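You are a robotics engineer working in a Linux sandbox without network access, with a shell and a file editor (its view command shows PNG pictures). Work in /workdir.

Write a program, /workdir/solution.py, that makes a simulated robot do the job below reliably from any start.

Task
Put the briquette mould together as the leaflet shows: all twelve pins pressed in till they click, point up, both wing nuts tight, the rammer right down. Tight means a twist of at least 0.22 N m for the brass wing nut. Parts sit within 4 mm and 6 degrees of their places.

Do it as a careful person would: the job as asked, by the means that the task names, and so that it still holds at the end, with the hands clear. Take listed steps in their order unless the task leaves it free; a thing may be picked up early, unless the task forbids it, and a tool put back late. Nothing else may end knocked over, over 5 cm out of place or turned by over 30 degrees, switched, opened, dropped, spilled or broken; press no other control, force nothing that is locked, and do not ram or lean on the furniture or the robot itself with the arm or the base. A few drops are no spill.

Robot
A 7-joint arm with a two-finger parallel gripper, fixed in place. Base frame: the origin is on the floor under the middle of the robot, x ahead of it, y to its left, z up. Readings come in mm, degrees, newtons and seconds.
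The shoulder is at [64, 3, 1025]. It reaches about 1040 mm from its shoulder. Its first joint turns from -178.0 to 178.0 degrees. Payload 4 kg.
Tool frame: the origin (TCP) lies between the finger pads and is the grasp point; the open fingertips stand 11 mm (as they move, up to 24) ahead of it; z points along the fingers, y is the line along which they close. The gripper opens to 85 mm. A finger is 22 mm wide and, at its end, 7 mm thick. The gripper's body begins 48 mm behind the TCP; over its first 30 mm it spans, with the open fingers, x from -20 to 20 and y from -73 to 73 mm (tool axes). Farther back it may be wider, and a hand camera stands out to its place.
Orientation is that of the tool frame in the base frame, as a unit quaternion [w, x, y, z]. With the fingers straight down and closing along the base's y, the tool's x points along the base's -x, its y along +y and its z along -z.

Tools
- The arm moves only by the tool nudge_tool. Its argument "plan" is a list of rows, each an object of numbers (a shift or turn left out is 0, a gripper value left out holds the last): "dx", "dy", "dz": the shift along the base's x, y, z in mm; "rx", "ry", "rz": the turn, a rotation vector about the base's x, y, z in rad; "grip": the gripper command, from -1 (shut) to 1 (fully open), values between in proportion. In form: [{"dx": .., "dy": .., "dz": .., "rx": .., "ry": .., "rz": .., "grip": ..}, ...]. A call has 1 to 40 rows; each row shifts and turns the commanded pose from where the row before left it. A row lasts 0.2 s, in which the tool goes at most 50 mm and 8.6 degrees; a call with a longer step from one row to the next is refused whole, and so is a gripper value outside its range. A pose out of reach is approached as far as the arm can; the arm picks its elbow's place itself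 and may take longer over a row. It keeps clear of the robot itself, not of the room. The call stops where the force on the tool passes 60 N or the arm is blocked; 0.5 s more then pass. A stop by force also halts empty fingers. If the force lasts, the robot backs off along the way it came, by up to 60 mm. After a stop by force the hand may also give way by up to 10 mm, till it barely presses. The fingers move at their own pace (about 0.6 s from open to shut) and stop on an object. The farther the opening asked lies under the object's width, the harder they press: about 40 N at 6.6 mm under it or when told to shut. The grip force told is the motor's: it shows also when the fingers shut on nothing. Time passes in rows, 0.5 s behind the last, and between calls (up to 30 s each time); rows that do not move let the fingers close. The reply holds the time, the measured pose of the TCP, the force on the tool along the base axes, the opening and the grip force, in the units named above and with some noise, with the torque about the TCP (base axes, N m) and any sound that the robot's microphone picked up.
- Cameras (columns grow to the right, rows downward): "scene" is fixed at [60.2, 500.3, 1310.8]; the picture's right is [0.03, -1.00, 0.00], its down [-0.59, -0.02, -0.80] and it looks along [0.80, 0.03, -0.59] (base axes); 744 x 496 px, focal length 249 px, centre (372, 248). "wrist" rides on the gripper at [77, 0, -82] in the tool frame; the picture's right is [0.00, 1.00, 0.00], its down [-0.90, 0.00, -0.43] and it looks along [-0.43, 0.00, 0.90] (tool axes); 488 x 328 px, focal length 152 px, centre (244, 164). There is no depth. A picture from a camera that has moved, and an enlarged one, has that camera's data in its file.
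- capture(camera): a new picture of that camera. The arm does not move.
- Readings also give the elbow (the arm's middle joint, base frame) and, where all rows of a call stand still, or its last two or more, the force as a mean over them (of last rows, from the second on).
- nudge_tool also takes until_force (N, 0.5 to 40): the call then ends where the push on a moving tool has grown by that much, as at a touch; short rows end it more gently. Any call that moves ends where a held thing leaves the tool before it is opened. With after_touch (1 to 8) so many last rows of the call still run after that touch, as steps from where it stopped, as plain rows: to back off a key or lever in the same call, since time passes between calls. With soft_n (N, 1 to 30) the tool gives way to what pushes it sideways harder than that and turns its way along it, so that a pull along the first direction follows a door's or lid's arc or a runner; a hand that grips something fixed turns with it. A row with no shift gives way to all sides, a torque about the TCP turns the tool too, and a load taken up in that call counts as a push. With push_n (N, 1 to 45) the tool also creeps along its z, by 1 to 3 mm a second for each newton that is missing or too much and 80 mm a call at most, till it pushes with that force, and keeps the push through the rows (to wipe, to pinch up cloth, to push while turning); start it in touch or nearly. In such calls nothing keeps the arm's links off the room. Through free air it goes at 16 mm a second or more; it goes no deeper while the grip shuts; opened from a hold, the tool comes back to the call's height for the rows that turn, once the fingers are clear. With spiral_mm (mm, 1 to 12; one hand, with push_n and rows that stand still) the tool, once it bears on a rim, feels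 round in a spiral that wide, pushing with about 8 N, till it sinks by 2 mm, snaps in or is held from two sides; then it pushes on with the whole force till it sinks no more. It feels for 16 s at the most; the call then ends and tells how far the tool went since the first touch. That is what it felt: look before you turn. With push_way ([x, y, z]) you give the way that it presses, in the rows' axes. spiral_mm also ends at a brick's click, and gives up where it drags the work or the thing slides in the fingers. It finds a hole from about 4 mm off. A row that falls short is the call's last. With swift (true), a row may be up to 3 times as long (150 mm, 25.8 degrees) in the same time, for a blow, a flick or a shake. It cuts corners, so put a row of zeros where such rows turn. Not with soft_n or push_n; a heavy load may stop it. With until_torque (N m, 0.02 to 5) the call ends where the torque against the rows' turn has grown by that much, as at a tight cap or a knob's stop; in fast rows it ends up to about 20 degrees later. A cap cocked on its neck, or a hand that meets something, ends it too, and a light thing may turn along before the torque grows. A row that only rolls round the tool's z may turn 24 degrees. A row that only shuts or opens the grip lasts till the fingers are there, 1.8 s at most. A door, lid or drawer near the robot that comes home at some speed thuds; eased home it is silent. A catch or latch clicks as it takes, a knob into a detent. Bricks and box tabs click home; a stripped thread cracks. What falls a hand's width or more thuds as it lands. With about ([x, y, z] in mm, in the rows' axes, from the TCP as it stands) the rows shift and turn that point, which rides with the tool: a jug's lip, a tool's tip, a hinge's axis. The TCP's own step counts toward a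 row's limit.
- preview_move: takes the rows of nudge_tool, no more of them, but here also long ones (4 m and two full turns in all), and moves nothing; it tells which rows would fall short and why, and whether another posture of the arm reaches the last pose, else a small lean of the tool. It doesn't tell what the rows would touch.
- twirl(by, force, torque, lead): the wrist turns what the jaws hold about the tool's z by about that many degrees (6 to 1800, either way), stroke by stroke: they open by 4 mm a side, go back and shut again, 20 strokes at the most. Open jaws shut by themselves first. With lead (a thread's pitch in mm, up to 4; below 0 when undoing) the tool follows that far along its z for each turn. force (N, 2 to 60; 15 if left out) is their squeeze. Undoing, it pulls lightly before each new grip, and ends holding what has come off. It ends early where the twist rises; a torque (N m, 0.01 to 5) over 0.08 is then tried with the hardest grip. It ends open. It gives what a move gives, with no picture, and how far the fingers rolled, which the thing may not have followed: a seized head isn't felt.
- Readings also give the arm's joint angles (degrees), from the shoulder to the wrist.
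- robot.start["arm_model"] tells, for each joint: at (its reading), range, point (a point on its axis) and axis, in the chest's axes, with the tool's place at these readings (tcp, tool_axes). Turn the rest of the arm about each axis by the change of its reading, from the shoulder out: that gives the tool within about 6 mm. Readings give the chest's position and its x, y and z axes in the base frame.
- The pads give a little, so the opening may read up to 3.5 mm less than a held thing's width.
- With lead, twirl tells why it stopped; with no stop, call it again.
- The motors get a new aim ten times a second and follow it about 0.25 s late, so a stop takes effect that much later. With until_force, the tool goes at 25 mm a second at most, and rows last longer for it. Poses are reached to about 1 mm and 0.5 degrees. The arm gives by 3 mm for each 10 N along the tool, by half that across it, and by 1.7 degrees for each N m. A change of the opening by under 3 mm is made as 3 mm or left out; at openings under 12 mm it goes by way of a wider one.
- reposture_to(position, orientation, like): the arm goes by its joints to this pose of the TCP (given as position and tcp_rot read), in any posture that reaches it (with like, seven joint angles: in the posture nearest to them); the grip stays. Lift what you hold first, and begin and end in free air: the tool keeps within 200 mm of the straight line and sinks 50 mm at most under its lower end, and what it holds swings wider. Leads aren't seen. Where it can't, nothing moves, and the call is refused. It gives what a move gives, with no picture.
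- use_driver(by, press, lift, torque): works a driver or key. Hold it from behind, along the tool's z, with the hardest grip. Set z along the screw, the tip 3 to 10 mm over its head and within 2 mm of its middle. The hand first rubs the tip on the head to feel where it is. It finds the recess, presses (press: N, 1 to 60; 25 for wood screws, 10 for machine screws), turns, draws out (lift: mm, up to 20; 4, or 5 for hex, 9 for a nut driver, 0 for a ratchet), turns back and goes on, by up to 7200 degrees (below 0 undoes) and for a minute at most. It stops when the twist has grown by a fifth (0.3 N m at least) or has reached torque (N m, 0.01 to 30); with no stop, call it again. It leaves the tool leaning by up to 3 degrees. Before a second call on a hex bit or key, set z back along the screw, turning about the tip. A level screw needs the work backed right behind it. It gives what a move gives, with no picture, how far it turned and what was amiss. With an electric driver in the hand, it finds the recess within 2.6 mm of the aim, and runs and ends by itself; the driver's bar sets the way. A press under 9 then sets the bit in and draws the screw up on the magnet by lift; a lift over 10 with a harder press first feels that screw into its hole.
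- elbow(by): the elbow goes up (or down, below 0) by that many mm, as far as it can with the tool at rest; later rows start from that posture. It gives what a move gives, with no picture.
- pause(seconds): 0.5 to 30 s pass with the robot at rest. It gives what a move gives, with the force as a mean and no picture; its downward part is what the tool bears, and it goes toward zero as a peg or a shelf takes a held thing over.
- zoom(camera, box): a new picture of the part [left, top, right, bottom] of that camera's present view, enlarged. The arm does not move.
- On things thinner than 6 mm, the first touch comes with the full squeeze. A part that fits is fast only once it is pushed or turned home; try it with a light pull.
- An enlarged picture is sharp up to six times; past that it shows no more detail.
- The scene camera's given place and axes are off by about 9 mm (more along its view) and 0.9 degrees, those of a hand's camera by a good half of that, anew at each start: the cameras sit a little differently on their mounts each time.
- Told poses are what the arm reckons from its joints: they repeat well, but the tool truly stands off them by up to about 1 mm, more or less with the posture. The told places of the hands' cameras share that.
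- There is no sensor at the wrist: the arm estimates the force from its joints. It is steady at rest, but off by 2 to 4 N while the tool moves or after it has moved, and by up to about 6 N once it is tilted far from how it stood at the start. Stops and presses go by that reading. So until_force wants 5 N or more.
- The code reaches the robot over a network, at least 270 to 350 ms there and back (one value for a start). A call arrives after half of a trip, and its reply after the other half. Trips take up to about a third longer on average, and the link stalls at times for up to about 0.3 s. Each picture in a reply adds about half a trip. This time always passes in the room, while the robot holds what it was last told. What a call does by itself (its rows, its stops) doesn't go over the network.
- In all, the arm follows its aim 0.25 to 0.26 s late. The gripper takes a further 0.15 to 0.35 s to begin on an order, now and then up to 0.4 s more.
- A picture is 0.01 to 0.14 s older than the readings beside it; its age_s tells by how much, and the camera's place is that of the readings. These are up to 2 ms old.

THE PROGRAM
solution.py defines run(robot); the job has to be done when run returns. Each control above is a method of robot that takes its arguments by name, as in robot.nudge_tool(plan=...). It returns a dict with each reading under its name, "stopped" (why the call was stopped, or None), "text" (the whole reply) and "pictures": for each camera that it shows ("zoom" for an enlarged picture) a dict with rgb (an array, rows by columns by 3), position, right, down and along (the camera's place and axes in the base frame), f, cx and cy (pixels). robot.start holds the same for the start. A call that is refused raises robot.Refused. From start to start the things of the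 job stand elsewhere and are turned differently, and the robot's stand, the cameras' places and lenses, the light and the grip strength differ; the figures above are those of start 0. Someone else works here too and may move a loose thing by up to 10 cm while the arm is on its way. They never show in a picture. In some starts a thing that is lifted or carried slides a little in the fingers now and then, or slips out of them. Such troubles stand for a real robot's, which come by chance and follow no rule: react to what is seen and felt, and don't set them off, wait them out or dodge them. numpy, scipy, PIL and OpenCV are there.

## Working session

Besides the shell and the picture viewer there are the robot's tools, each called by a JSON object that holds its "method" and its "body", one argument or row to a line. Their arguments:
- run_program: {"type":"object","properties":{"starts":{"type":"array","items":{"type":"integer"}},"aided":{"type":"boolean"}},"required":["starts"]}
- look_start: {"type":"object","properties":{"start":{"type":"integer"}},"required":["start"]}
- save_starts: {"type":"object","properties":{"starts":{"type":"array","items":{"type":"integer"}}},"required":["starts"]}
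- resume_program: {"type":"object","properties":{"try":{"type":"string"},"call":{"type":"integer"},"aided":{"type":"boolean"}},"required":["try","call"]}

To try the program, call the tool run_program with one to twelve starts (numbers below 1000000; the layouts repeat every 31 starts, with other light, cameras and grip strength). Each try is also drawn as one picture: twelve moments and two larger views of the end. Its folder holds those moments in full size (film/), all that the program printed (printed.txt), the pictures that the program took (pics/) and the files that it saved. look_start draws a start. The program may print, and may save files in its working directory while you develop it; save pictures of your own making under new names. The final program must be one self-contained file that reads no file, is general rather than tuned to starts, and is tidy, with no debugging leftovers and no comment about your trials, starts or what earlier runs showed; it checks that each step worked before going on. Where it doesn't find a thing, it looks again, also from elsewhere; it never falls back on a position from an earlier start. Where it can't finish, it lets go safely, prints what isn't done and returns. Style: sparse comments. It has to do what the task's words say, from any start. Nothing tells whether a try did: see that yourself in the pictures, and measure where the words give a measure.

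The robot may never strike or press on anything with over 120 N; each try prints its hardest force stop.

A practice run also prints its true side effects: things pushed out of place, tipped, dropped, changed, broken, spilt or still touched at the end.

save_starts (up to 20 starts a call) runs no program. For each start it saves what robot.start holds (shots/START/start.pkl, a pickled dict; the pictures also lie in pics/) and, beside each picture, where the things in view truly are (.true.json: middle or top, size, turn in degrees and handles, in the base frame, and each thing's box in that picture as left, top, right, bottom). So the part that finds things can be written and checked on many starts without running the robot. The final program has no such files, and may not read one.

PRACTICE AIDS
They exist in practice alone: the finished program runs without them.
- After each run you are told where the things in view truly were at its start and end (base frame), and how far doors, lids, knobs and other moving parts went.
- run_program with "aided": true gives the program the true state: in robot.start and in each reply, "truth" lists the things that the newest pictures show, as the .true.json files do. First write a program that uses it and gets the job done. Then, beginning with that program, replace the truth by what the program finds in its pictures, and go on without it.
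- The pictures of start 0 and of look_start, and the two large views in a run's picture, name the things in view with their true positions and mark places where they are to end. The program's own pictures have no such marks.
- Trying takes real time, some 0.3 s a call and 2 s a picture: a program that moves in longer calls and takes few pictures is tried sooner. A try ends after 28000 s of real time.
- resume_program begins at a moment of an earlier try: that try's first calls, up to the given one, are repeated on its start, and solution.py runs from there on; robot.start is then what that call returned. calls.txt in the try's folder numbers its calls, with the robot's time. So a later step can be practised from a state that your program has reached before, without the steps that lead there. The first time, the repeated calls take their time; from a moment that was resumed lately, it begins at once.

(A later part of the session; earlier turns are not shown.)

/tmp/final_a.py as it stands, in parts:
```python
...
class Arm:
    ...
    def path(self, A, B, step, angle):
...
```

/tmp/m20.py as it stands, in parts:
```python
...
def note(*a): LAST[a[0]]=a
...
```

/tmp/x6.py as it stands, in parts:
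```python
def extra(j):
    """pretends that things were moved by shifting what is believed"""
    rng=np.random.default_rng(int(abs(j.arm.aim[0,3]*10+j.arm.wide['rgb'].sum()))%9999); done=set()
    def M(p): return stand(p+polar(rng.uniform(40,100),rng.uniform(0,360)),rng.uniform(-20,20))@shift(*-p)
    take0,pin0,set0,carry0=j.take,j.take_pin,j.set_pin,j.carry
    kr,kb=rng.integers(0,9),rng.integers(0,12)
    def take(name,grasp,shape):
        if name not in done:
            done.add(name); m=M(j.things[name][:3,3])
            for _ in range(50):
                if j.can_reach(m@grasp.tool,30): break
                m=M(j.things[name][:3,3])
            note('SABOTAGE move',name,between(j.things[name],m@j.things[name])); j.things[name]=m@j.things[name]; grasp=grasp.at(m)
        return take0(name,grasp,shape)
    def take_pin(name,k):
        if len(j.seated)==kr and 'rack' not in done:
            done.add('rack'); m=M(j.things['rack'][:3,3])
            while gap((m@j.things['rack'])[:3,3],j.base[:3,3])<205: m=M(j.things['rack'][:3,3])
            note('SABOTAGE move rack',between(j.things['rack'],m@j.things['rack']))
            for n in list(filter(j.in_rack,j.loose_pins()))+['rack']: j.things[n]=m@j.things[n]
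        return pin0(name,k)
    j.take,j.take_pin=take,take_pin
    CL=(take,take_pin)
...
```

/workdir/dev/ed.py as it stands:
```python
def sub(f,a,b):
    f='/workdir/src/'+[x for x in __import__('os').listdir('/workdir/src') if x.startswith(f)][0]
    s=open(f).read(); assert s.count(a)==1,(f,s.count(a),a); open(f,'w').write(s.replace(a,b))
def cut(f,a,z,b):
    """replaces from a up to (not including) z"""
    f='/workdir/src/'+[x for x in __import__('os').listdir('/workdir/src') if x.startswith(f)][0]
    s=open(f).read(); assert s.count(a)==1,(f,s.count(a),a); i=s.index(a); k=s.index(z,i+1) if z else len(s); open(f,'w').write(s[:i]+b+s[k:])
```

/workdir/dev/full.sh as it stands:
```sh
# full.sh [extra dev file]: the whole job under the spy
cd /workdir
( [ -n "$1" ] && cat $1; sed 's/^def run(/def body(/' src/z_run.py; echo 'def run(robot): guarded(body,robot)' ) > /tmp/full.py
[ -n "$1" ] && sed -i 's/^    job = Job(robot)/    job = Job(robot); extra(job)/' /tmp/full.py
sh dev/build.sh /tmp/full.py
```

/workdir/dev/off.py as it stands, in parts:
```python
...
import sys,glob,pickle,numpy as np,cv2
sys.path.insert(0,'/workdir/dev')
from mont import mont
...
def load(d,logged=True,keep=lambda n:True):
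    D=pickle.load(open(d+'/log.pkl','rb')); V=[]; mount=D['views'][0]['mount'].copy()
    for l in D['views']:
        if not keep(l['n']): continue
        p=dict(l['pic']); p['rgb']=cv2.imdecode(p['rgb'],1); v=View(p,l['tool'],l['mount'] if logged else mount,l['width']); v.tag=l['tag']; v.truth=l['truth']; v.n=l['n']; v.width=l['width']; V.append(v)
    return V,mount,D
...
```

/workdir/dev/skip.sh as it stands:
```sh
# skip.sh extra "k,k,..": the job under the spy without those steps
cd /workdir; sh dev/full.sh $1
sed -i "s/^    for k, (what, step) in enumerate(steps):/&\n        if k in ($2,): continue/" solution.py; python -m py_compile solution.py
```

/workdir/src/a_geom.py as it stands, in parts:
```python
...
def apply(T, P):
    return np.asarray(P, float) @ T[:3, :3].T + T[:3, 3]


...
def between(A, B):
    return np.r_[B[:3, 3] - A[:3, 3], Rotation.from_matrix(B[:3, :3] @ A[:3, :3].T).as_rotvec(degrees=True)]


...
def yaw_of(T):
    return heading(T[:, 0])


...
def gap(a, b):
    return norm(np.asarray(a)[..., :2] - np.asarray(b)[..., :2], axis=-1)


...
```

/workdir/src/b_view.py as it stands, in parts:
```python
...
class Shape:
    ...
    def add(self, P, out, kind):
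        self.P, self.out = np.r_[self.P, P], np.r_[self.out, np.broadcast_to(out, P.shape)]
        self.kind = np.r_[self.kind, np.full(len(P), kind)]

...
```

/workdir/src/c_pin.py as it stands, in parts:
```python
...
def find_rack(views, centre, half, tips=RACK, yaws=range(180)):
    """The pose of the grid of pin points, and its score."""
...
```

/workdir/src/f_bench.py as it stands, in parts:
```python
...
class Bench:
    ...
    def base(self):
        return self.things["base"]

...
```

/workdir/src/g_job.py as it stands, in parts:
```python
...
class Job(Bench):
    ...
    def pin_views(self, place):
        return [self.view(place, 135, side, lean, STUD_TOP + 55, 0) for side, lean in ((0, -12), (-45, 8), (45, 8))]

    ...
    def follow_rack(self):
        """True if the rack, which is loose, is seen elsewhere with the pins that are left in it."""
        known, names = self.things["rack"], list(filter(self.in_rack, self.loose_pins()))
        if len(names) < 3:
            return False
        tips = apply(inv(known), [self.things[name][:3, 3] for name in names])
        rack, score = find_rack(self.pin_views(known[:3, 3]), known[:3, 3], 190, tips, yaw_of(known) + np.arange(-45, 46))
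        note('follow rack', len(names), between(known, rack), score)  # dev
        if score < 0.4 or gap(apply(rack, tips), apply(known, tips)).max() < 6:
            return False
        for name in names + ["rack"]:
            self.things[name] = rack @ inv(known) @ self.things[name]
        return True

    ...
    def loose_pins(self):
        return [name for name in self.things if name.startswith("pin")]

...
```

```bash
cd /workdir; for s in 48 50 75; do echo == $s; grep -E "SABOT|follow rack|SNAG|DROP|Trace|checkpoint (4|5|8|10|14)$" runs/038_start$s/notes.txt | cut -c1-170; done; grep -n "" runs/038_start48/notes.txt | sed -n 1,400p | grep -A28 -m1 "SABOT" | cut -c1-200
```

```text
== 48
[44 98] SABOTAGE move rack [78.6 43.7  0.   0.   0.   5.7]
[52 112] follow rack 11 [-78. -44.   0.   0.   0.  -6.] 0.38
[87 182] follow rack 10 [-78. -44.   0.   0.   0.  -6.] 0.31
[106 220] DROP pin 1 [248.4 561.1 856.4] stopped in row 3: the held thing left the tool; the commanded pose is now the measured one [([216.0, 527.0, 789.0], -45.0, 0), ([
[107 221] SNAG the pin 1 slipped from the fingers
[127 260] DROP pin 1 [376.7 503.5 856.7] stopped in row 3: the held thing left the tool; the commanded pose is now the measured one [([216.0, 527.0, 789.0], -45.0, 0), ([
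[128 262] SNAG the pin 1 slipped from the fingers
[201 396] SABOTAGE move pin 1 [-4.9 91.9  0.  -0.  -0.  -6.1]
[248 497] DROP pin 1 [448.4 351.5 874.8] None [([482.0, 354.0, 794.0], -45.0, 1), ([433.0, 340.0, 773.0], 92.0, 90), ([450.0, 332.0, 782.0], 140.0, 107), ([344.0, 469.0, 
[249 499] SNAG the pin 1 slipped from the fingers
[270 538] DROP pin 1 [409.7 353.4 874. ] stopped in row 13: the held thing left the tool; the commanded pose is now the measured one [([278.0, 465.0, 789.0], -45.0, 0), (
[271 539] SNAG the pin 1 slipped from the fingers
[310 628] follow rack 9 [-78. -44.   0.   0.   0.  -5.] 0.22
[345 696] follow rack 8 [-78. -44.   0.   0.   0.  -5.] 0.19
[395 788] follow rack 7 [   7. -114.    0.    0.    0.  -30.] 0.1
[430 855] follow rack 6 [  5. -82.   0.   0.   0. -22.] 0.11
[464 920] follow rack 5 [  52. -184.    0.    0.    0.  -19.] 0.09
[504 999] follow rack 4 [ 75. 160.   0.   0.   0. -19.] 0.12
[616 1254] follow rack 3 [ 75. 160.   0.   0.   0. -19.] 0.14
[804 1645] SABOTAGE move pin 0 [ -8.3 -42.7   0.    0.   -0.  -20. ]
[894 1839] SABOTAGE move pin 3 [-34.2 -72.1   0.    0.    0.   -7.1]
[1429 3022] Traceback (most recent call last):
== 50
[88 184] DROP pin 8 [391.7 497.  855.8] stopped in row 3: the held thing left the tool; the commanded pose is now the measured one [([357.0, 527.0, 789.0], -45.0, 0), ([3
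[89 186] SNAG the pin 8 slipped from the fingers
[130 264] SABOTAGE move rack [-45.2  10.3   0.    0.    0.  -10.6]
[138 280] follow rack 6 [ 45. -11.   0.   0.   0.  10.] 0.54
[215 440] == checkpoint 4
[223 452] SABOTAGE move lifter [-45.5  53.1   0.   -0.   -0.   -7. ]
[250 507] == checkpoint 5
[276 564] SABOTAGE move barrel [-64.9  11.2   0.   -0.   -0.   18.1]
[329 688] == checkpoint 8
[337 710] SABOTAGE move nut 0 [-56.5  16.5   0.    0.    0.    2.3]
[462 1024] SABOTAGE move nut 1 [71.2 24.2  0.  -0.   0.  -0.5]
[609 1395] == checkpoint 10
[674 1506] SABOTAGE move rammer [-58.5   7.    0.   -0.   -0.   13.5]
[705 1582] SNAG the base was not seen in its place
[730 1630] == checkpoint 14
== 75
[50 116] DROP pin 1 [430.7 446.1 875.7] stopped in row 15: the held thing left the tool; the commanded pose is now the measured one [([242.0, 500.0, 789.0], -45.0, 0), ([
[51 118] SNAG the pin 1 slipped from the fingers
[128 273] SABOTAGE move rack [42.1 54.4  0.   0.   0.   0.2]
[136 290] follow rack 6 [-41. -54.   0.   0.   0.   0.] 0.49
[163 342] DROP pin 3 [470.1 372.9 865.8] stopped in row 6: the force on the tool changed by as much as was asked; the commanded pose now lies on the row's line, as far al
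[164 343] SNAG the pin 3 slipped from the fingers
[185 385] SABOTAGE move pin 0 [ 27.8  53.2   0.    0.   -0.  -17.6]
[236 518] DROP pin 7 [245.6 570.3 855.8] stopped in row 2: the held thing left the tool; the commanded pose is now the measured one [([180.0, 562.0, 789.0], -45.0, 0), ([
[237 520] SNAG the pin 7 slipped from the fingers
[258 561] DROP pin 0 [386.3 482.1 864.4] stopped in row 13: the held thing left the tool; the commanded pose is now the measured one [([445.0, 423.0, 793.0], -44.0, 0), (
[259 563] SNAG the pin 0 slipped from the fingers
[334 720] == checkpoint 4
[342 734] SABOTAGE move lifter [ 25.1 -96.5   0.   -0.    0.  -14.8]
[369 800] == checkpoint 5
[395 858] SABOTAGE move barrel [ 21.7 -44.    0.   -0.    0.    5. ]
[425 927] == checkpoint 8
[431 944] SABOTAGE move nut 0 [74.7 60.8  0.  -0.  -0.   0.1]
[463 1045] DROP nut 0 [569.3 136.5 797.6] stopped in row 16: the held thing left the tool; the commanded pose is now the measured one [([547.0, 157.0, 755.0], -136.0, 123
[464 1046] SNAG the nut 0 slipped from the fingers
[600 1398] SABOTAGE move nut 1 [-63.2 -43.1   0.   -0.   -0.   10.8]
[640 1506] DROP nut 1 [538.  239.3 804.1] stopped in row 5: the held thing left the tool; the commanded pose is now the measured one [([488.0, 333.0, 858.0], -129.0, 0)]
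[641 1508] SNAG the nut 1 slipped from the fingers
[774 1839] == checkpoint 10
[855 1982] SABOTAGE move rammer [ 16.1 -93.1   0.    0.    0.    4. ]
[881 2041] == checkpoint 14
18:[44 98] SABOTAGE move rack [78.6 43.7  0.   0.   0.   5.7]
19:[46 102] pin pin 1 [ 4.  -1.3  0. ] 0.02 0.18 tilt 0
20:[52 112] follow rack 11 [-78. -44.   0.   0.   0.  -6.] 0.38
21:[54 116] base [ 0.6  0.8 -0.5] 1.0
22:[66 139] measure pin True [(0.23, array([-256.,   45.,   23.]), 1)] [([317.0, 566.0, 789.0], -45.0, 0)]
23:[68 144] pin pin 1 [ 0.2  0.2 -0. ] 0.5 0.93 tilt 0
24:[73 156] base [-0.7 -0.1  0.1] 0.84
25:[75 160] in 1 2.23  [2.9, 0.7, -7.4]
26:[76 162] push snap [ 0.3  0.9 -0.  -0.1 -0.4 -0.1] [-13.9  14.2  67.2] [1.0, 0.5, -1.3]
27:[77 164] push  [ 0.5  0.8 -0.  -0.1 -0.2 -0.2] [-13.7  14.3  67.2] [1.9, 1.1, -0.5]
28:[81 171] pin pin 5 [-3.5 -0.2  0. ] 0.0 0.26 tilt 0
29:[87 182] follow rack 10 [-78. -44.   0.   0.   0.  -6.] 0.31
30:[89 186] base [ 1.   0.3 -0.1] 1.0
31:[101 209] measure pin True [(0.19, array([-300.,   -5.,   22.]), 0)] [([251.0, 562.0, 789.0], -45.0, 0)]
32:[103 215] pin pin 1 [ 0.3 -0.9 -0. ] 0.06 0.95 tilt 0
33:[106 220] DROP pin 1 [248.4 561.1 856.4] stopped in row 3: the held thing left the tool; the commanded pose is now the measured one [([216.0, 527.0, 789.0], -45.0, 0), ([247.0, 496.0, 789.0], -45.0
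34:[107 221] SNAG the pin 1 slipped from the fingers
35:[110 226] base [ 0.1 -0.1  0. ] 1.0
36:[122 250] measure pin True [(0.31, array([-168.,   45.,   22.]), 0)] [([380.0, 504.0, 789.0], -45.0, 0)]
37:[124 255] pin pin 1 [-0.  -0.3 -0. ] 0.11 0.97 tilt 0
38:[127 260] DROP pin 1 [376.7 503.5 856.7] stopped in row 3: the held thing left the tool; the commanded pose is now the measured one [([216.0, 527.0, 789.0], -45.0, 0), ([247.0, 496.0, 789.0], -45.0
39:[128 262] SNAG the pin 1 slipped from the fingers
40:[131 266] base [-0.4  0.3  0. ] 1.0
41:[143 289] measure pin True [(0.18, array([-300.,   -4.,   23.]), 0)] [([251.0, 563.0, 789.0], -46.0, 0)]
42:[145 295] pin pin 1 [ 0.4 -0.3 -0. ] 0.13 0.92 tilt 0
43:[150 305] base [ 0.3 -0.5  0.1] 0.94
44:[152 310] in 2 16.02  [1.4, 1.0, 1.1]
45:[155 314] in 2 15.52  [0.5, 1.6, 1.0]
46:[158 319] in 2 15.72  [0.5, 0.0, -0.6]
```

View /workdir/runs/038_start48/film.png

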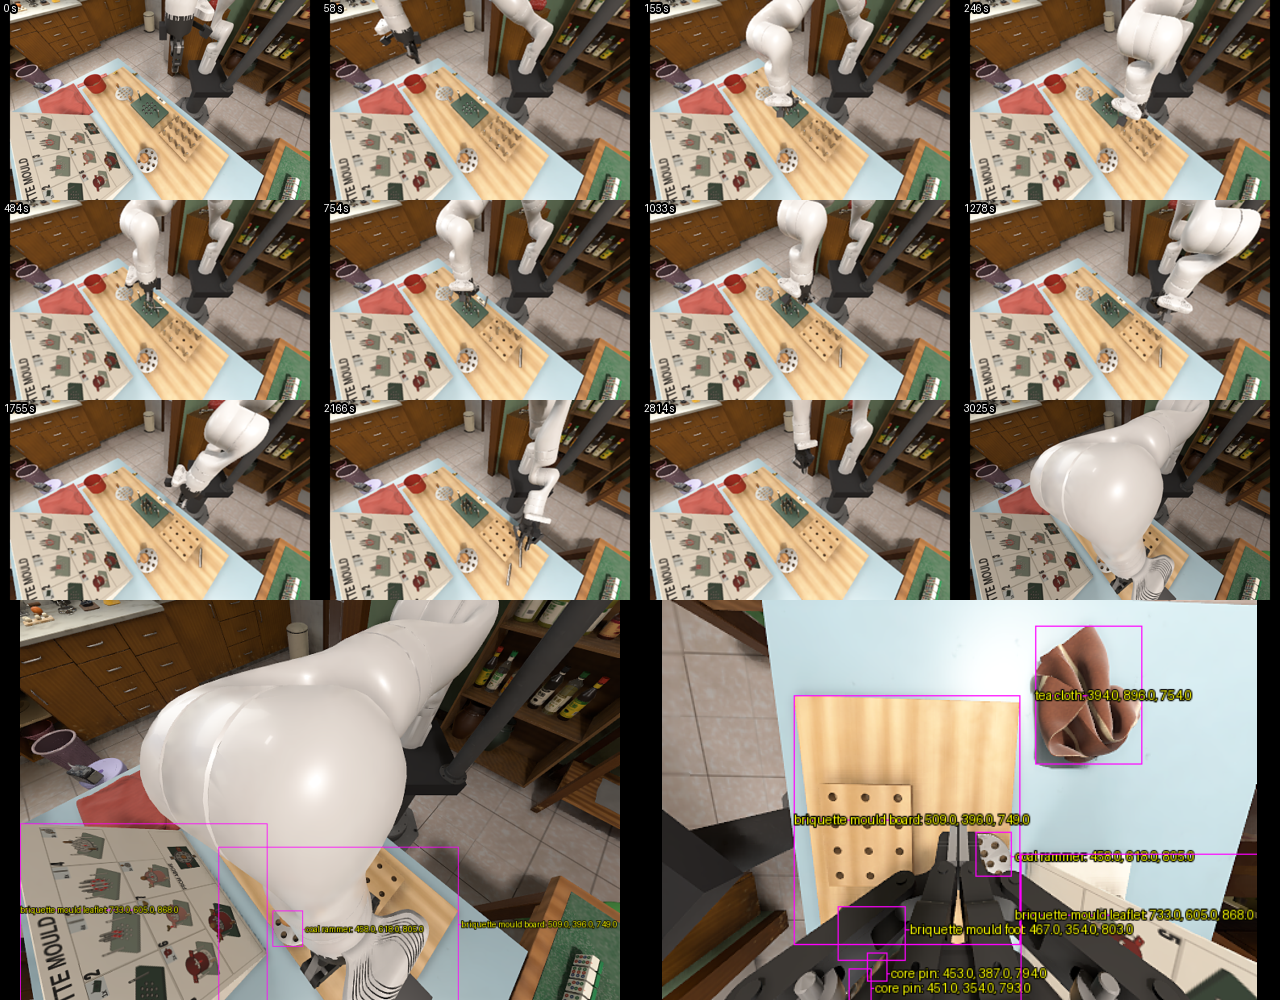

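```bash
cd /workdir; cat > /tmp/e3.py <<'EOF'
import sys; sys.path.insert(0,'/workdir/dev')
from ed import *
cut('g_', '''        known, names = self.things["rack"], list(filter''', '''        for name in names + ["rack"]:''', '''        rack = known = self.things["rack"]
        names = list(filter(self.in_rack, self.loose_pins()))
        if len(names) < 3:
            return False
        tips = apply(inv(known), [self.things[name][:3, 3] for name in names])
        for enough in (0.15, 0.33):
            rack, score = find_rack(self.pin_views(rack[:3, 3]), rack[:3, 3], 190, tips, yaw_of(known) + np.arange(-45, 46))
            note('follow rack', len(names), between(known, rack), score)  # dev
            if score < enough or gap(apply(rack, tips), apply(known, tips)).max() < 6:
                return False
''')
EOF
python /tmp/e3.py; awk -F'[][ ]' '$2>=674' runs/038_start50/notes.txt | cut -c1-190 | head -24; echo; awk -F'[][ ]' '$2>=431 && $2<=466' runs/038_start75/notes.txt | cut -c1-220;  echo; awk -F'[][ ]' '$2>=600 && $2<=645' runs/038_start75/notes.txt | cut -c1-220
```

```text
[674 1506] locate rammer [587.6 726.5 746.2] y45.0 l0.0 [584.6 724.5 745.8] y43.4 l10.8 0.78 [([592.0, 732.0, 801.0], 44.0, 11)]
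[674 1506] grasp [-10.1  -1.8 110.6] 10.0 39.33
[674 1506] SABOTAGE move rammer [-58.5   7.    0.   -0.   -0.   13.5]
[676 1514] unwound 480 [44.7, 23.7, -1.6, 76.3, 0.6, 79.8, -0.1]
[678 1517] check rammer [-0.1  0.1  0.  -0.  -0.  -0. ] 0.05
[680 1521] base [ 0.1 -0.2 -0. ] 0.84
[686 1535] locate rammer [586.1 725.5 746.2] y45.0 l0.0 [584.8 724.5 745.7] y43.4 l10.7 0.77 [([592.0, 732.0, 801.0], 44.0, 11)]
[686 1535] grasp [-10.1  -1.8 110.6] 10.0 39.34
[688 1544] unwound 480 [44.8, 23.9, -1.8, 76.0, 0.8, 80.1, -0.7]
[690 1548] check rammer [ 0.6  0.2 -0.   0.   0.   0. ] 0.55
[692 1555] take rammer [ 0.3 -1.2  1.6  0.2  0.  -0.2] tilt 39.34 width 34 33.6 [-2.2, -0.8, -1.2] [([592.0, 732.0, 802.0], 44.0, 11)]
[694 1556] held rammer [-0.7 -0.6 -3.9 -0.1  0.2  0.1] 0.73 [584.8 724.5 764.6] y43.6 l10.9 [([592.0, 732.0, 825.0], 44.0, 11)]
[696 1565] held rammer [ 0.   0.1 -1.  -0.1  0.1 -0.5] 0.82 [607.9 353.3 884.4] y44.8 l0.4 [([608.0, 353.0, 946.0], 45.0, 0)]
[697 1565] base [0. 0. 0.] 0.0
[700 1575] set rammer -2.34 33.6 [([708.0, 227.0, 805.0], 46.0, 0)]
[705 1582] base [0.2 0.2 0. ] 0.83
[705 1582] SNAG the base was not seen in its place
[708 1586] base [-0.1  0.1 -0. ] 0.83
[714 1597] locate rammer [708.3 225.6 746.2] y45.0 l0.0 [708.2 226.  747.4] y45.5 l0.0 0.77 [([708.0, 226.0, 805.0], 46.0, 0)]
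[714 1597] grasp [  0.   -0.  115.3] -20.0 0.0
[716 1601] check rammer [-0.   0.1  0.   0.  -0.   0. ] 0.79
[718 1606] take rammer [-0.5  0.2  1.1  0.2 -0.2  0. ] tilt 0.0 width 34 33.6 [-1.0, -1.5, -2.3] [([708.0, 226.0, 805.0], 46.0, 0)]
[720 1607] held rammer [-0.1  0.1 -0.  -0.8  0.2  0.2] 0.79 [707.9 226.5 769.3] y45.7 l1.0 [([708.0, 226.0, 827.0], 46.0, 0)]
[722 1613] held rammer [ 0.1 -0.1  0.1  0.9  0.5 -0.3] 0.79 [611.1 353.9 885.8] y44.5 l1.7 [([610.0, 353.0, 943.0], 45.0, 2)]

[431 944] nut nut 0 [608.   71.1 754.4] 0.82 ('[360.7 -99.4 -11.4] y-85.6 l90.2', array([-0.4,  0.9, -0. ])) [([608.0, 71.0, 755.0], -131.0, 90)]
[431 944] upright (41, np.float64(-7.9), 63, 30) -5.3
[431 944] SABOTAGE move nut 0 [74.7 60.8  0.  -0.  -0.   0.1]
[433 954] check nut 0 [0. 0. 0. 0. 0. 0.] 0.0
[436 974] unwound 480 [24.8, 23.9, -2.0, 76.0, 1.0, 80.0, -0.7]
[442 987] nut nut 0 [682.7 131.9 755. ] 0.37 ('[409.5  16.1 -27.1] y-126.8 l90.7', array([ 0.8,  0.5, -0. ])) []
[448 1004] nut nut 0 [730.7 122.1 755. ] 0.81 ('[411.    8.8 -11.3] y-159.9 l89.4', array([-0.3,  0.9,  0. ])) []
[456 1023] nut nut 0 [610.   73.  753.3] 0.74 ('[360.6 -99.5 -11.4] y-85.2 l89.3', array([-0.4,  0.9,  0. ])) [([608.0, 71.0, 755.0], -131.0, 90)]
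[456 1023] upright (41, np.float64(-7.6), 63, 29) -5.02
[458 1033] check nut 0 [ 0.1 -0.2  0.  -0.  -0.   0.2] 0.92
[460 1039] take nut 0 [-0.2 -0.1 -0.1  0.2  0.1 -0.2] tilt 63.34 width 41.2 42.0 [2.3, 0.7, -2.8] [([608.0, 71.0, 755.0], -131.0, 90)]
[462 1040] held nut 0 [ 1.6 -0.2 -1.5 -0.7  1.3  1.8] 0.95 [617.8  63.6 775.6] y-128.5 l88.8 []
[463 1045] DROP nut 0 [569.3 136.5 797.6] stopped in row 16: the held thing left the tool; the commanded pose is now the measured one [([547.0, 157.0, 755.0], -136.0, 123)]
[464 1046] SNAG the nut 0 slipped from the fingers

[600 1398] nut nut 1 [733.  114.6 754.6] 0.83 ('[411.1   9.6 -11.6] y-159.7 l91.9', array([-0.3,  1. , -0. ])) []
[600 1398] upright None inf
[600 1398] flat (10, np.float64(-8.1), 16, 15) -7.37
[600 1398] SABOTAGE move nut 1 [-63.2 -43.1   0.   -0.   -0.   10.8]
[602 1410] check nut 1 [ 0.  0. -0. -0.  0. -0.] 0.0
[608 1426] nut nut 1 [667.8  72.3 754.5] 0.0 False []
[616 1444] nut nut 1 [735.3 110.7 753.3] 0.92 ('[411.3   9.6 -11.6] y-159.6 l92.1', array([-0.3,  1. , -0. ])) []
[616 1444] upright None inf
[616 1444] flat (10, np.float64(-8.1), 15, 15) -7.37
[618 1456] check nut 1 [ 0.2  0.2 -0.  -0.   0.  -0.1] 0.98
[620 1460] take nut 1 [ 0.3  0.7 -0.5 -0.  -0.2  0.1] tilt 15.48 width 9.53 10.4 [-0.3, -0.8, -1.2] []
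[622 1462] held nut 1 [0. 0. 0. 0. 0. 0.] 0.0 [728.7 104.5 776.6] y155.2 l92.1 []
[625 1472] set nut 1 -1.55 10.4 []
[633 1489] nut nut 1 [517.8 234.7 752.6] 0.89 ('[172.4 -57.8 -12. ] y-164.9 l91.2', array([-0.3,  1. , -0. ])) []
[633 1489] upright (10, np.float64(-6.4), 28, 63) -3.93
[635 1497] check nut 1 [-0.1 -0.2  0.   0.  -0.  -0. ] 0.85
[637 1502] take nut 1 [-0.2  0.  -0.6 -0.3  0.1 -0. ] tilt 28.04 width 9.53 10.4 [0.3, -2.9, -2.5] []
[639 1504] held nut 1 [0. 0. 0. 0. 0. 0.] 0.0 [512.  226.2 777.1] y150.0 l91.2 []
[640 1506] DROP nut 1 [538.  239.3 804.1] stopped in row 5: the held thing left the tool; the commanded pose is now the measured one [([488.0, 333.0, 858.0], -129.0, 0)]
[641 1508] SNAG the nut 1 slipped from the fingers
```

```bash
cd /workdir; python - <<'EOF'
s=open('/tmp/x6.py').read()
s=s.replace("        return pin0(name,k)\n","""        if len(j.seated)==kb and 'base' not in done and 'rack' in done and kb!=kr:
            done.add('base'); m=M(j.base[:3,3])
            while gap(j.things['rack'][:3,3],(m@j.base)[:3,3])<215: m=M(j.base[:3,3])
            note('SABOTAGE move base',between(j.base,m@j.base)); j.things['base']=m@j.base
        return pin0(name,k)
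""").replace("kr,kb=rng.integers(0,9),rng.integers(0,12)","kr=rng.integers(0,9); kb=rng.integers(kr+1,12)").replace("if name not in done:","if name not in done and name[:3]!='pin':")
open('/tmp/x7.py','w').write(s)
EOF
sh dev/skip.sh /tmp/x7.py 7,8,9,10,11,12,13,14
```

```text
2428 solution.py
```

{"method": "run_program", "body": {
  "starts": [48,77,78],
  "aided": true
}}

```text
start 48: the program ran to its end; ended at 499 s after 252 calls; force stops 0; side effects: none; picture: runs/039_start48/film.png
truly, at the start (base frame, mm): briquette lifter middle [643.0, 233.0, 767.0], turned -135.0 degrees; mould barrel middle [837.0, 181.0, 784.0], turned 35.0 degrees; coal rammer middle [458.0, 618.0, 805.0], turned 168.0 degrees; core pin middle [216.0, 527.0, 789.0], turned -45.0 degrees; core pin middle [247.0, 496.0, 789.0], turned -45.0 degrees; core pin middle [278.0, 465.0, 789.0], turned -45.0 degrees; core pin middle [309.0, 433.0, 789.0], turned -45.0 degrees; core pin middle [251.0, 562.0, 789.0], turned -45.0 degrees; core pin middle [282.0, 531.0, 789.0], turned -45.0 degrees; core pin middle [313.0, 500.0, 789.0], turned -45.0 degrees; core pin middle [344.0, 469.0, 789.0], turned -45.0 degrees; core pin middle [286.0, 598.0, 789.0], turned -45.0 degrees; core pin middle [317.0, 566.0, 789.0], turned -45.0 degrees; core pin middle [349.0, 535.0, 789.0], turned -45.0 degrees; core pin middle [380.0, 504.0, 789.0], turned -45.0 degrees; brass wing nut middle [600.0, 42.0, 743.0], turned 5.0 degrees
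truly, at the end (base frame, mm): briquette lifter middle [468.0, 354.0, 787.0], turned 135.0 degrees; mould barrel middle [837.0, 181.0, 784.0], turned 35.0 degrees; coal rammer middle [458.0, 618.0, 805.0], turned 168.0 degrees; core pin middle [481.0, 320.0, 793.0], turned -46.0 degrees; core pin middle [481.0, 387.0, 793.0], turned -44.0 degrees; core pin middle [452.0, 353.0, 794.0], turned -45.0 degrees; core pin middle [482.0, 353.0, 794.0], turned -45.0 degrees; core pin middle [453.0, 320.0, 794.0], turned -37.0 degrees; core pin middle [453.0, 387.0, 793.0], turned -47.0 degrees; core pin middle [501.0, 367.0, 794.0], turned -48.0 degrees; core pin middle [467.0, 369.0, 794.0], turned -46.0 degrees; core pin middle [433.0, 339.0, 794.0], turned -49.0 degrees; core pin middle [433.0, 367.0, 794.0], turned -42.0 degrees; core pin middle [501.0, 340.0, 793.0], turned -43.0 degrees; core pin middle [467.0, 339.0, 794.0], turned -45.0 degrees; brass wing nut middle [600.0, 42.0, 743.0], turned 5.0 degrees
The mould is assembled.

start 77: the program ran to its end; ended at 561 s after 271 calls; force stops 0; side effects: none; picture: runs/039_start77/film.png
truly, at the start (base frame, mm): briquette lifter middle [666.0, 344.0, 767.0], turned 118.0 degrees; mould barrel middle [843.0, 239.0, 784.0], turned 75.0 degrees; coal rammer middle [412.0, 677.0, 805.0], turned -134.0 degrees; core pin middle [215.0, 598.0, 789.0], turned -45.0 degrees; core pin middle [247.0, 566.0, 789.0], turned -45.0 degrees; core pin middle [278.0, 535.0, 789.0], turned -45.0 degrees; core pin middle [309.0, 504.0, 789.0], turned -45.0 degrees; core pin middle [251.0, 633.0, 789.0], turned -45.0 degrees; core pin middle [282.0, 602.0, 789.0], turned -45.0 degrees; core pin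 middle [313.0, 571.0, 789.0], turned -45.0 degrees; core pin middle [344.0, 540.0, 789.0], turned -45.0 degrees; core pin middle [286.0, 668.0, 789.0], turned -45.0 degrees; core pin middle [317.0, 637.0, 789.0], turned -45.0 degrees; core pin middle [348.0, 606.0, 789.0], turned -45.0 degrees; core pin middle [379.0, 575.0, 789.0], turned -45.0 degrees; brass wing nut middle [665.0, 54.0, 744.0], turned 59.0 degrees
truly, at the end (base frame, mm): briquette lifter middle [464.0, 423.0, 787.0], turned 136.0 degrees; mould barrel middle [843.0, 239.0, 784.0], turned 75.0 degrees; coal rammer middle [412.0, 677.0, 805.0], turned -134.0 degrees; core pin middle [479.0, 389.0, 794.0], turned -47.0 degrees; core pin middle [477.0, 457.0, 793.0], turned -38.0 degrees; core pin middle [449.0, 423.0, 794.0], turned -43.0 degrees; core pin middle [479.0, 423.0, 793.0], turned -43.0 degrees; core pin middle [451.0, 389.0, 794.0], turned -43.0 degrees; core pin middle [450.0, 456.0, 794.0], turned -18.0 degrees; core pin middle [497.0, 438.0, 793.0], turned -45.0 degrees; core pin middle [464.0, 438.0, 793.0], turned -44.0 degrees; core pin middle [431.0, 408.0, 794.0], turned -90.0 degrees; core pin middle [430.0, 436.0, 794.0], turned -37.0 degrees; core pin middle [498.0, 410.0, 793.0], turned -40.0 degrees; core pin middle [464.0, 408.0, 794.0], turned -44.0 degrees; brass wing nut middle [665.0, 53.0, 744.0], turned 60.0 degrees
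The mould is assembled.

start 78: the program ran to its end; ended at 797 s after 355 calls; force stops 0; side effects: none; picture: runs/039_start78/film.png
truly, at the start (base frame, mm): briquette lifter middle [583.0, 308.0, 767.0], turned -45.0 degrees; mould barrel middle [778.0, 319.0, 784.0], turned -45.0 degrees; coal rammer middle [372.0, 774.0, 805.0], turned -165.0 degrees; core pin middle [180.0, 633.0, 789.0], turned -45.0 degrees; core pin middle [211.0, 602.0, 789.0], turned -45.0 degrees; core pin middle [242.0, 571.0, 789.0], turned -45.0 degrees; core pin middle [273.0, 540.0, 789.0], turned -45.0 degrees; core pin middle [215.0, 668.0, 789.0], turned -45.0 degrees; core pin middle [247.0, 637.0, 789.0], turned -45.0 degrees; core pin middle [278.0, 606.0, 789.0], turned -45.0 degrees; core pin middle [309.0, 575.0, 789.0], turned -45.0 degrees; core pin middle [251.0, 704.0, 789.0], turned -45.0 degrees; core pin middle [282.0, 673.0, 789.0], turned -45.0 degrees; core pin middle [313.0, 641.0, 789.0], turned -45.0 degrees; core pin middle [344.0, 610.0, 789.0], turned -45.0 degrees; brass wing nut middle [575.0, 133.0, 743.0], turned 96.0 degrees
truly, at the end (base frame, mm): briquette lifter middle [439.0, 459.0, 787.0], turned 137.0 degrees; mould barrel middle [778.0, 319.0, 784.0], turned -45.0 degrees; coal rammer middle [372.0, 774.0, 805.0], turned -165.0 degrees; core pin middle [454.0, 425.0, 793.0], turned -35.0 degrees; core pin middle [451.0, 492.0, 794.0], turned -38.0 degrees; core pin middle [424.0, 457.0, 794.0], turned -45.0 degrees; core pin middle [454.0, 458.0, 793.0], turned -43.0 degrees; core pin middle [405.0, 443.0, 794.0], turned 122.0 degrees; core pin middle [424.0, 491.0, 793.0], turned -50.0 degrees; core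 pin middle [472.0, 473.0, 794.0], turned -46.0 degrees; core pin middle [438.0, 473.0, 794.0], turned -43.0 degrees; core pin middle [426.0, 424.0, 794.0], turned -51.0 degrees; core pin middle [404.0, 470.0, 794.0], turned -136.0 degrees; core pin middle [473.0, 445.0, 794.0], turned -40.0 degrees; core pin middle [439.0, 443.0, 794.0], turned -43.0 degrees; brass wing nut middle [575.0, 133.0, 743.0], turned 96.0 degrees
The mould is assembled.
```

```bash
cd /workdir; for s in 48 77 78; do echo == $s; grep -E "SABOT|follow rack|SNAG|DROP|Trace|checkpoint (4|5|8|10|14)$" runs/039_start$s/notes.txt | cut -c1-150;  grep -A9 "move base" runs/039_start$s/notes.txt | cut -c1-120; done
```

```text
== 48
[107 223] SABOTAGE move rack [78.5 58.8  0.   0.   0.   0.4]
[115 236] follow rack 6 [-78. -59.   0.   0.   0.  -1.] 0.33
[121 246] follow rack 6 [-78. -59.   0.   0.   0.   0.] 0.54
[134 274] SABOTAGE move base [61.  44.5  0.   0.   0.  18.7]
[154 310] SNAG the base was not seen in its place
[216 434] == checkpoint 4
[224 447] SABOTAGE move lifter [ 53.2 -42.1   0.   -0.   -0.   12.3]
[251 497] == checkpoint 5
[134 274] SABOTAGE move base [61.  44.5  0.   0.   0.  18.7]
[136 277] pin pin 7 [-1.2  0.1 -0. ] 0.06 0.87 tilt 0
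[141 287] base [ 0.1  0.1 -0.1] 0.01
[143 290] base [ 0.   0.1 -0.1] 0.01
[146 298] set pin 7 0.13 12.2 [([525.0, 509.0, 789.0], -45.0, 0)]
[151 306] base [-0.  -0.  -0.2] 0.02
[154 310] base [-2.5 -0.2 -0. ] 1.0
[154 310] SNAG the base was not seen in its place
[157 314] pin pin 7 [ 0.8 -0.4 -0. ] 0.32 0.98 tilt 0
[162 323] base [ 0.3 -0.7 -0.1] 0.81
== 77
[69 152] SABOTAGE move rack [65.8 62.9  0.   0.   0.   9.1]
[109 231] follow rack 8 [-64. -63.   0.   0.   0.  -9.] 0.38
[115 242] follow rack 8 [-66. -63.   0.   0.   0.  -9.] 0.6
[154 324] SABOTAGE move base [-51.8 -34.9   0.    0.    0.   16.7]
[174 363] SNAG the base was not seen in its place
[235 490] == checkpoint 4
[243 504] SABOTAGE move lifter [46.5 53.7  0.   0.  -0.   5.5]
[270 558] == checkpoint 5
[154 324] SABOTAGE move base [-51.8 -34.9   0.    0.    0.   16.7]
[156 330] pin pin 7 [-0.2 -0.4 -0. ] 0.04 0.96 tilt 0
[161 340] base [-0. -0.  0.] 0.0
[163 344] base [-0. -0.  0.] 0.01
[166 351] set pin 7 19.96 12.0 [([427.0, 495.0, 810.0], -45.0, 1)]
[171 359] base [0. 0. 0.] 0.01
[174 363] base [2.5 3.  1.4] 0.99
[174 363] SNAG the base was not seen in its place
[177 367] pin pin 7 [-4.  -2.8  0. ] 0.4 0.86 tilt 0
[182 376] base [ 0.7 -0.4 -0.1] 0.94
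== 78
[61 135] DROP pin 5 [238.9 570.  856.4] None [([180.0, 633.0, 789.0], -45.0, 0), ([211.0, 602.0, 789.0], -45.0, 0), ([243.0, 571.0, 789.0], -50.0, 0),
[62 136] SNAG the pin 5 slipped from the fingers
[126 270] SABOTAGE move rack [-80.5 -24.7   0.    0.    0.    1.4]
[134 287] follow rack 6 [80. 24.  0.  0.  0. -1.] 0.4
[140 298] follow rack 6 [81. 24.  0.  0.  0. -1.] 0.64
[157 338] DROP pin 7 [245.2 640.4 855.8] stopped in row 3: the held thing left the tool; the commanded pose is now the measured one [([180.0, 633.0, 7
[158 340] SNAG the pin 7 slipped from the fingers
[185 393] SABOTAGE move base [ 53.2   8.3   0.    0.    0.  -13. ]
[205 432] SNAG the base was not seen in its place
[236 495] DROP pin 10 [311.6 517.  860.3] stopped in row 14: the held thing left the tool; the commanded pose is now the measured one [([454.0, 425.0,
[237 496] SNAG the pin 10 slipped from the fingers
[319 715] == checkpoint 4
[327 729] SABOTAGE move lifter [  1.3 -53.    0.    0.   -0.   13.9]
[354 794] == checkpoint 5
[185 393] SABOTAGE move base [ 53.2   8.3   0.    0.    0.  -13. ]
[187 396] pin pin 11 [-0.8  0.5 -0. ] 0.03 0.98 tilt 0
[192 409] base [ 0.  0. -0.] 0.01
[194 413] base [-0. -0.  0.] 0.0
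[197 420] set pin 11 21.59 11.7 [([390.0, 434.0, 810.0], -35.0, 0), ([424.0, 458.0, 794.0], -45.0, 1), ([438.0, 444.0, 7
[202 428] base [-0. -0.  0.] 0.0
[205 432] base [-1.1  0.4  2.1] 0.97
[205 432] SNAG the base was not seen in its place
[208 436] pin pin 11 [-1.7 -0.  -0. ] 0.25 0.98 tilt 0
[213 445] base [ 0.2  0.3 -0. ] 0.98
```

```bash
cd /workdir; for r in 033_start36 033_start41; do grep -E "survey rammer|locate rammer" runs/$r/notes.txt | cut -c1-170; done; grep -E "survey lifter|locate lifter" runs/032_start45/notes.txt | cut -c1-170; echo; cat runs/03[2-9]_start*/notes.txt | grep -E "\] locate" | awk '{for(i=1;i<=NF;i++) if($i ~ /^l[0-9]/) k=i; print $4, $(k+1)}' | sort | awk '{a[$1]=a[$1]" "$2} END{for(k in a) print k,a[k]}'
```

```text
[26 62] survey rammer [504.9 674.1 746.5] y75.0 l0.0 0.73 []
[575 1351] locate rammer [504.9 674.1 746.5] y75.0 l0.0 [505.2 673.6 736.4] y78.1 l0.0 0.04 []
[581 1365] locate rammer [566.5 627.2 746.5] y85.0 l0.0 [565.5 627.3 746.4] y81.7 l0.0 0.82 []
[26 60] survey rammer [454.4 641.1 746.2] y10.0 l0.0 0.7 []
[685 1530] locate rammer [454.4 641.1 746.2] y10.0 l0.0 [455.5 640.9 746.5] y8.7 l0.0 0.4 []
[689 1541] locate rammer [472.4 667.1 746.2] y10.0 l0.0 [473.2 664.9 750.5] y56.8 l0.0 0.05 []
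[698 1563] locate rammer [510.2 581.5 746.2] y15.0 l0.0 [510.5 581.9 747.5] y14.4 l0.0 0.69 []
[26 61] survey lifter [424.6 382.1 746.4] y45.0 l0.0 0.38 []
[189 409] locate lifter [431.2 388.8 766.4] y-44.9 l0.0 [430.1 388.5 762.6] y-45.2 l0.0 0.27 []
[193 418] locate lifter [336.6 484.1 835.4] y90.0 l0.0 [336.2 485.5 833. ] y91.7 l0.0 0.06 []
[197 429] locate lifter [528.6 204.1 788.4] y30.0 l0.0 [526.9 204.4 788.3] y28.0 l0.0 0.11 []
[201 438] locate lifter [440.6 396.1 746.4] y175.0 l0.0 [441.  395.3 749. ] y173.9 l0.0 0.15 []
[205 448] locate lifter [444.6 402.1 788.4] y45.0 l0.0 [443.9 400.8 783.2] y43.9 l0.0 0.15 []
[211 461] locate lifter [431.2 388.8 766.4] y-44.9 l0.0 [430.  388.7 761.8] y-45.2 l0.0 0.31 []
[215 470] locate lifter [433.5 393.1 835.4] y45.0 l0.0 [433.1 393.6 834.1] y45.9 l0.0 0.15 []
[219 480] locate lifter [347.5 493.1 835.4] y0.0 l0.0 [347.5 494.5 837.1] y-2.0 l0.0 0.07 []
[223 489] locate lifter [325.5 515.1 835.4] y0.0 l0.0 [326.5 516.8 834.8] y-3.8 l0.0 0.06 []
[227 499] locate lifter [437.5 395.1 788.4] y45.0 l0.0 [436.6 395.  799.6] y44.4 l34.8 0.24 []
[233 512] locate lifter [431.2 388.8 766.4] y-44.9 l0.0 [430.1 388.6 763.1] y-44.9 l0.0 0.26 []
[237 522] locate lifter [534.7 184.1 766.4] y30.0 l0.0 [532.4 187.  767.5] y30.0 l0.0 0.13 []
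[241 532] locate lifter [544.7 172.1 746.4] y30.0 l0.0 [544.4 172.5 746.1] y30.9 l0.0 0.8 []

barrel  0.49 0.55 0.61 0.62 0.7 0.72 0.75 0.76 0.76 0.77 0.77 0.78 0.78 0.78 0.79 0.8 0.8 0.82 0.82 0.82 0.82 0.82 0.83 0.83 0.84 0.84 0.84 0.84 0.84 0.85 0.85 0.87 0.88 0.89 0.89 0.89 0.89 0.89 0.91 0.91 0.91 0.91 0.92 0.92 0.93 0.93 0.94 0.94 0.96
rammer  0.04 0.05 0.4 0.43 0.49 0.51 0.54 0.56 0.65 0.66 0.69 0.69 0.7 0.71 0.72 0.72 0.72 0.76 0.77 0.77 0.77 0.78 0.78 0.79 0.79 0.82 0.84 0.86 0.86
lifter  0.06 0.06 0.07 0.11 0.13 0.15 0.15 0.15 0.24 0.26 0.27 0.31 0.68 0.8 0.82 0.83 0.84 0.85 0.86 0.86 0.86 0.86 0.87 0.87 0.88 0.88 0.88 0.88 0.88 0.88 0.88 0.88 0.89 0.89 0.89 0.89 0.89 0.89 0.89 0.89 0.89 0.89 0.89 0.89 0.9 0.9 0.9 0.9 0.91 0.91
```

```bash
cd /workdir; ls runs/033_start36 | head -20; ls shots | tr '\n' ' '; for s in 5 10 36 41; do ls shots/$s/pics/*.true.json 2>/dev/null | head -1 | xargs -r python -c "
import json,sys
d=json.load(open(sys.argv[1])); d=d if isinstance(d,list) else d.get('things',d)
print(sys.argv[1],[(t['name'],t.get('centre') or t.get('middle')) for t in d if 'rammer' in t['name']])"; done
```

```text
calls.txt
film
film.png
log.pkl
notes.txt
pics
printed.txt
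solution.py
0 1 10 11 12 13 14 15 16 17 18 19 2 3 4 5 6 7 8 9 shots/5/pics/000_scene.true.json [('coal rammer', [505.0, 673.0, 805.0])]
shots/10/pics/000_scene.true.json [('coal rammer', [455.0, 641.0, 805.0])]
```

```bash
cd /workdir; ls runs/033_start36/film; python - <<'EOF'
import cv2,glob,numpy as np
rows=[]
for r in ('033_start36','033_start41'):
    fs=sorted(glob.glob(f'runs/{r}/film/*.png'))[:12]
    ims=[cv2.resize(cv2.imread(f),(330,220),interpolation=cv2.INTER_AREA) for f in fs]
    rows+= [np.hstack(ims[i:i+4]) for i in (0,4,8)]
cv2.imwrite('/tmp/a.png',np.vstack(rows))
EOF
```

```text
00_0s.png
01_46s.png
02_99s.png
03_152s.png
04_214s.png
05_341s.png
06_471s.png
07_728s.png
08_855s.png
09_1002s.png
10_1234s.png
11_1404s.png
```

View /tmp/a.png

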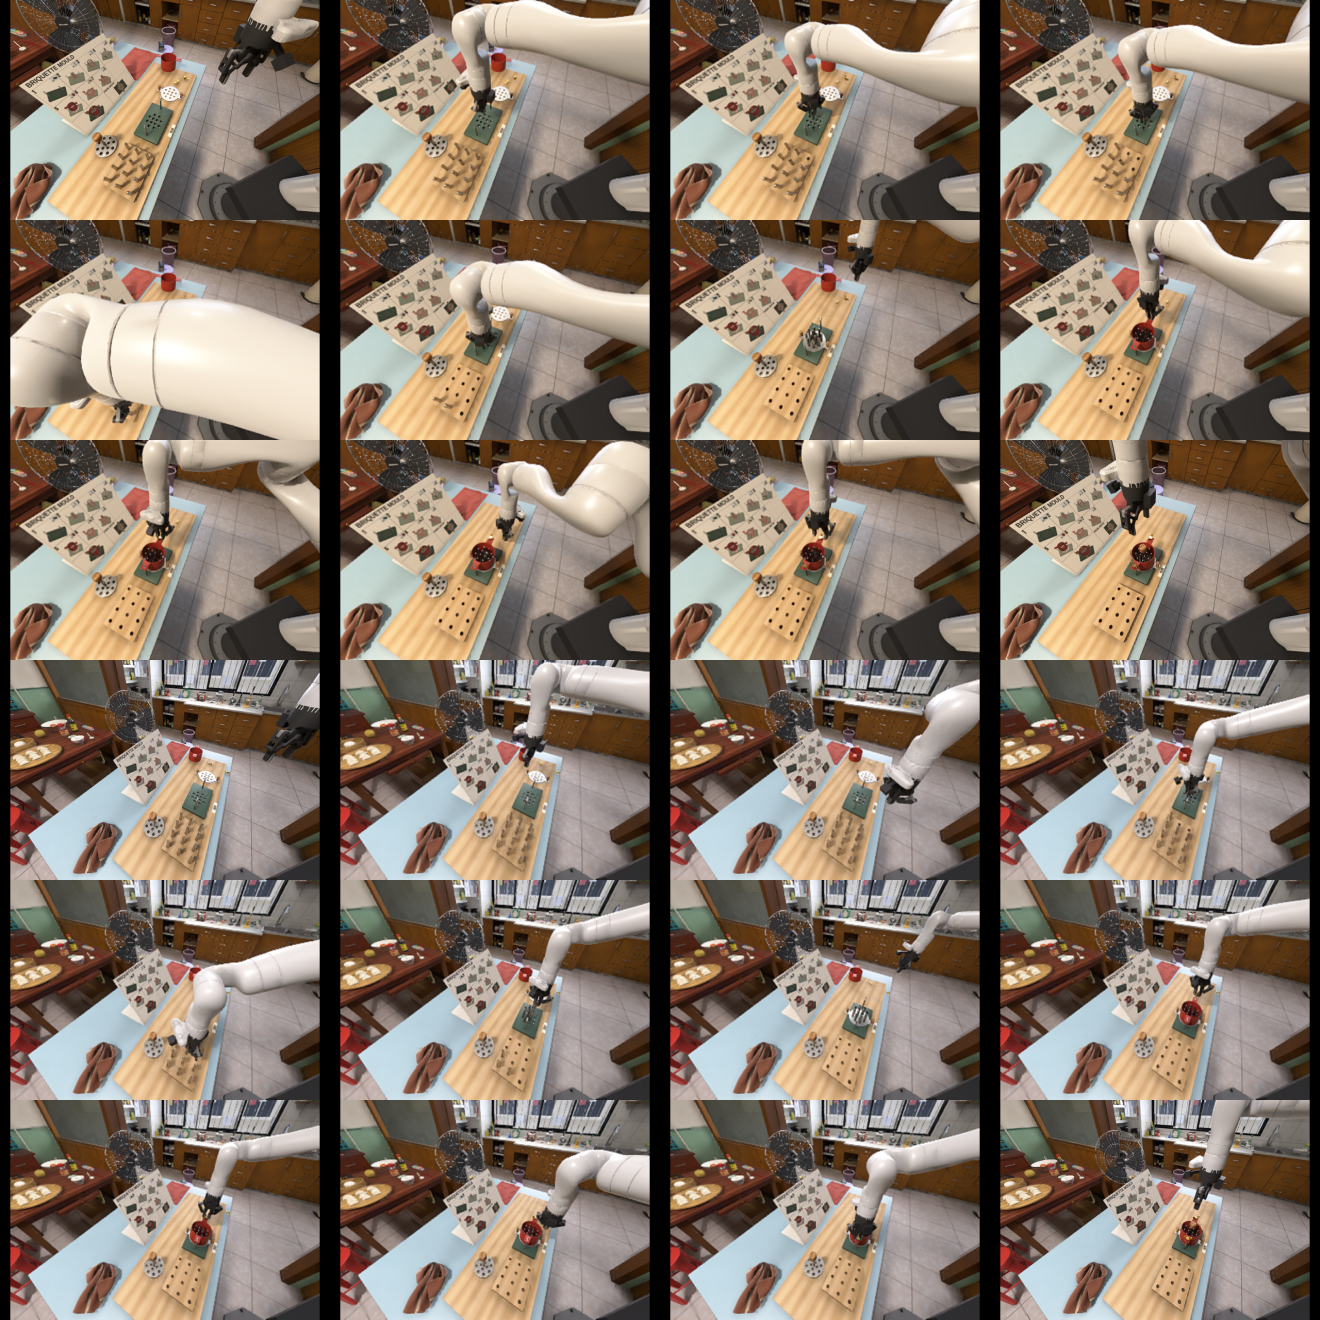

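```bash
cd /workdir; python - <<'EOF'
import pickle,cv2,numpy as np
ims=[]
for r,lo,hi in (('033_start36',566,581),('033_start41',676,692)):
    D=pickle.load(open(f'runs/{r}/log.pkl','rb'))
    for n,name,kw,rp in D['calls']:
        if lo<=n<=hi and name not in('zoom','capture'): print(r[-2:],n,name,len(kw.get('plan',[])),rp['position'],rp['force'],rp.get('stopped'),rp.get('heard'))
    vs=[v for v in D['views'] if lo<=v['n']<=hi][:5]
    row=[]
    for v in vs:
        im=cv2.imdecode(v['pic']['rgb'],1)[...,::-1].copy(); im=cv2.resize(im,(300,200),interpolation=cv2.INTER_AREA); cv2.putText(im,f"{v['n']} {v['tag'][:14]}",(3,14),0,0.5,(0,0,255),1); row.append(im)
    ims.append(np.hstack(row))
cv2.imwrite('/tmp/a.png',np.vstack(ims))
EOF
```

```text
36 567 nudge_tool 3 [480.7, 481.6, 918.8] [0.3, 1.4, -0.2] None None
36 568 nudge_tool 21 [481.3, 370.5, 925.2] [1.0, 2.1, -1.4] None None
36 570 nudge_tool 9 [494.6, 653.3, 940.2] [-0.5, 0.0, 0.2] None None
36 572 nudge_tool 12 [381.0, 656.6, 915.9] [-1.6, 1.0, 0.5] None None
36 574 nudge_tool 20 [541.9, 560.3, 915.2] [-0.9, 0.2, 1.6] None None
36 576 nudge_tool 12 [520.5, 662.1, 941.1] [0.2, 0.1, 0.4] None None
36 578 nudge_tool 13 [440.9, 621.5, 915.1] [0.9, 0.3, 0.4] None None
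36 580 nudge_tool 20 [593.5, 509.6, 915.7] [-1.4, 0.6, 0.5] None None
41 677 nudge_tool 3 [481.1, 410.8, 919.0] [0.6, 1.8, -1.8] None None
41 678 nudge_tool 5 [474.4, 308.9, 924.9] [-1.0, 1.8, -3.6] None None
41 680 nudge_tool 9 [427.9, 601.2, 940.2] [-2.1, -0.3, -3.2] None None
41 682 nudge_tool 11 [320.4, 622.7, 914.9] [-2.2, 1.8, 0.7] None None
41 684 nudge_tool 20 [494.9, 512.3, 915.3] [-0.9, -0.2, 1.1] None None
41 686 nudge_tool 20 [338.5, 648.8, 915.3] [-1.6, -0.2, -2.1] None None
41 688 nudge_tool 20 [513.3, 538.6, 914.6] [-1.2, 1.4, -1.4] None None
41 690 nudge_tool 13 [516.3, 597.2, 940.0] [-1.2, 1.9, -1.9] None None
41 692 nudge_tool 12 [375.7, 577.9, 915.4] [-2.1, 0.8, -2.2] None None
```

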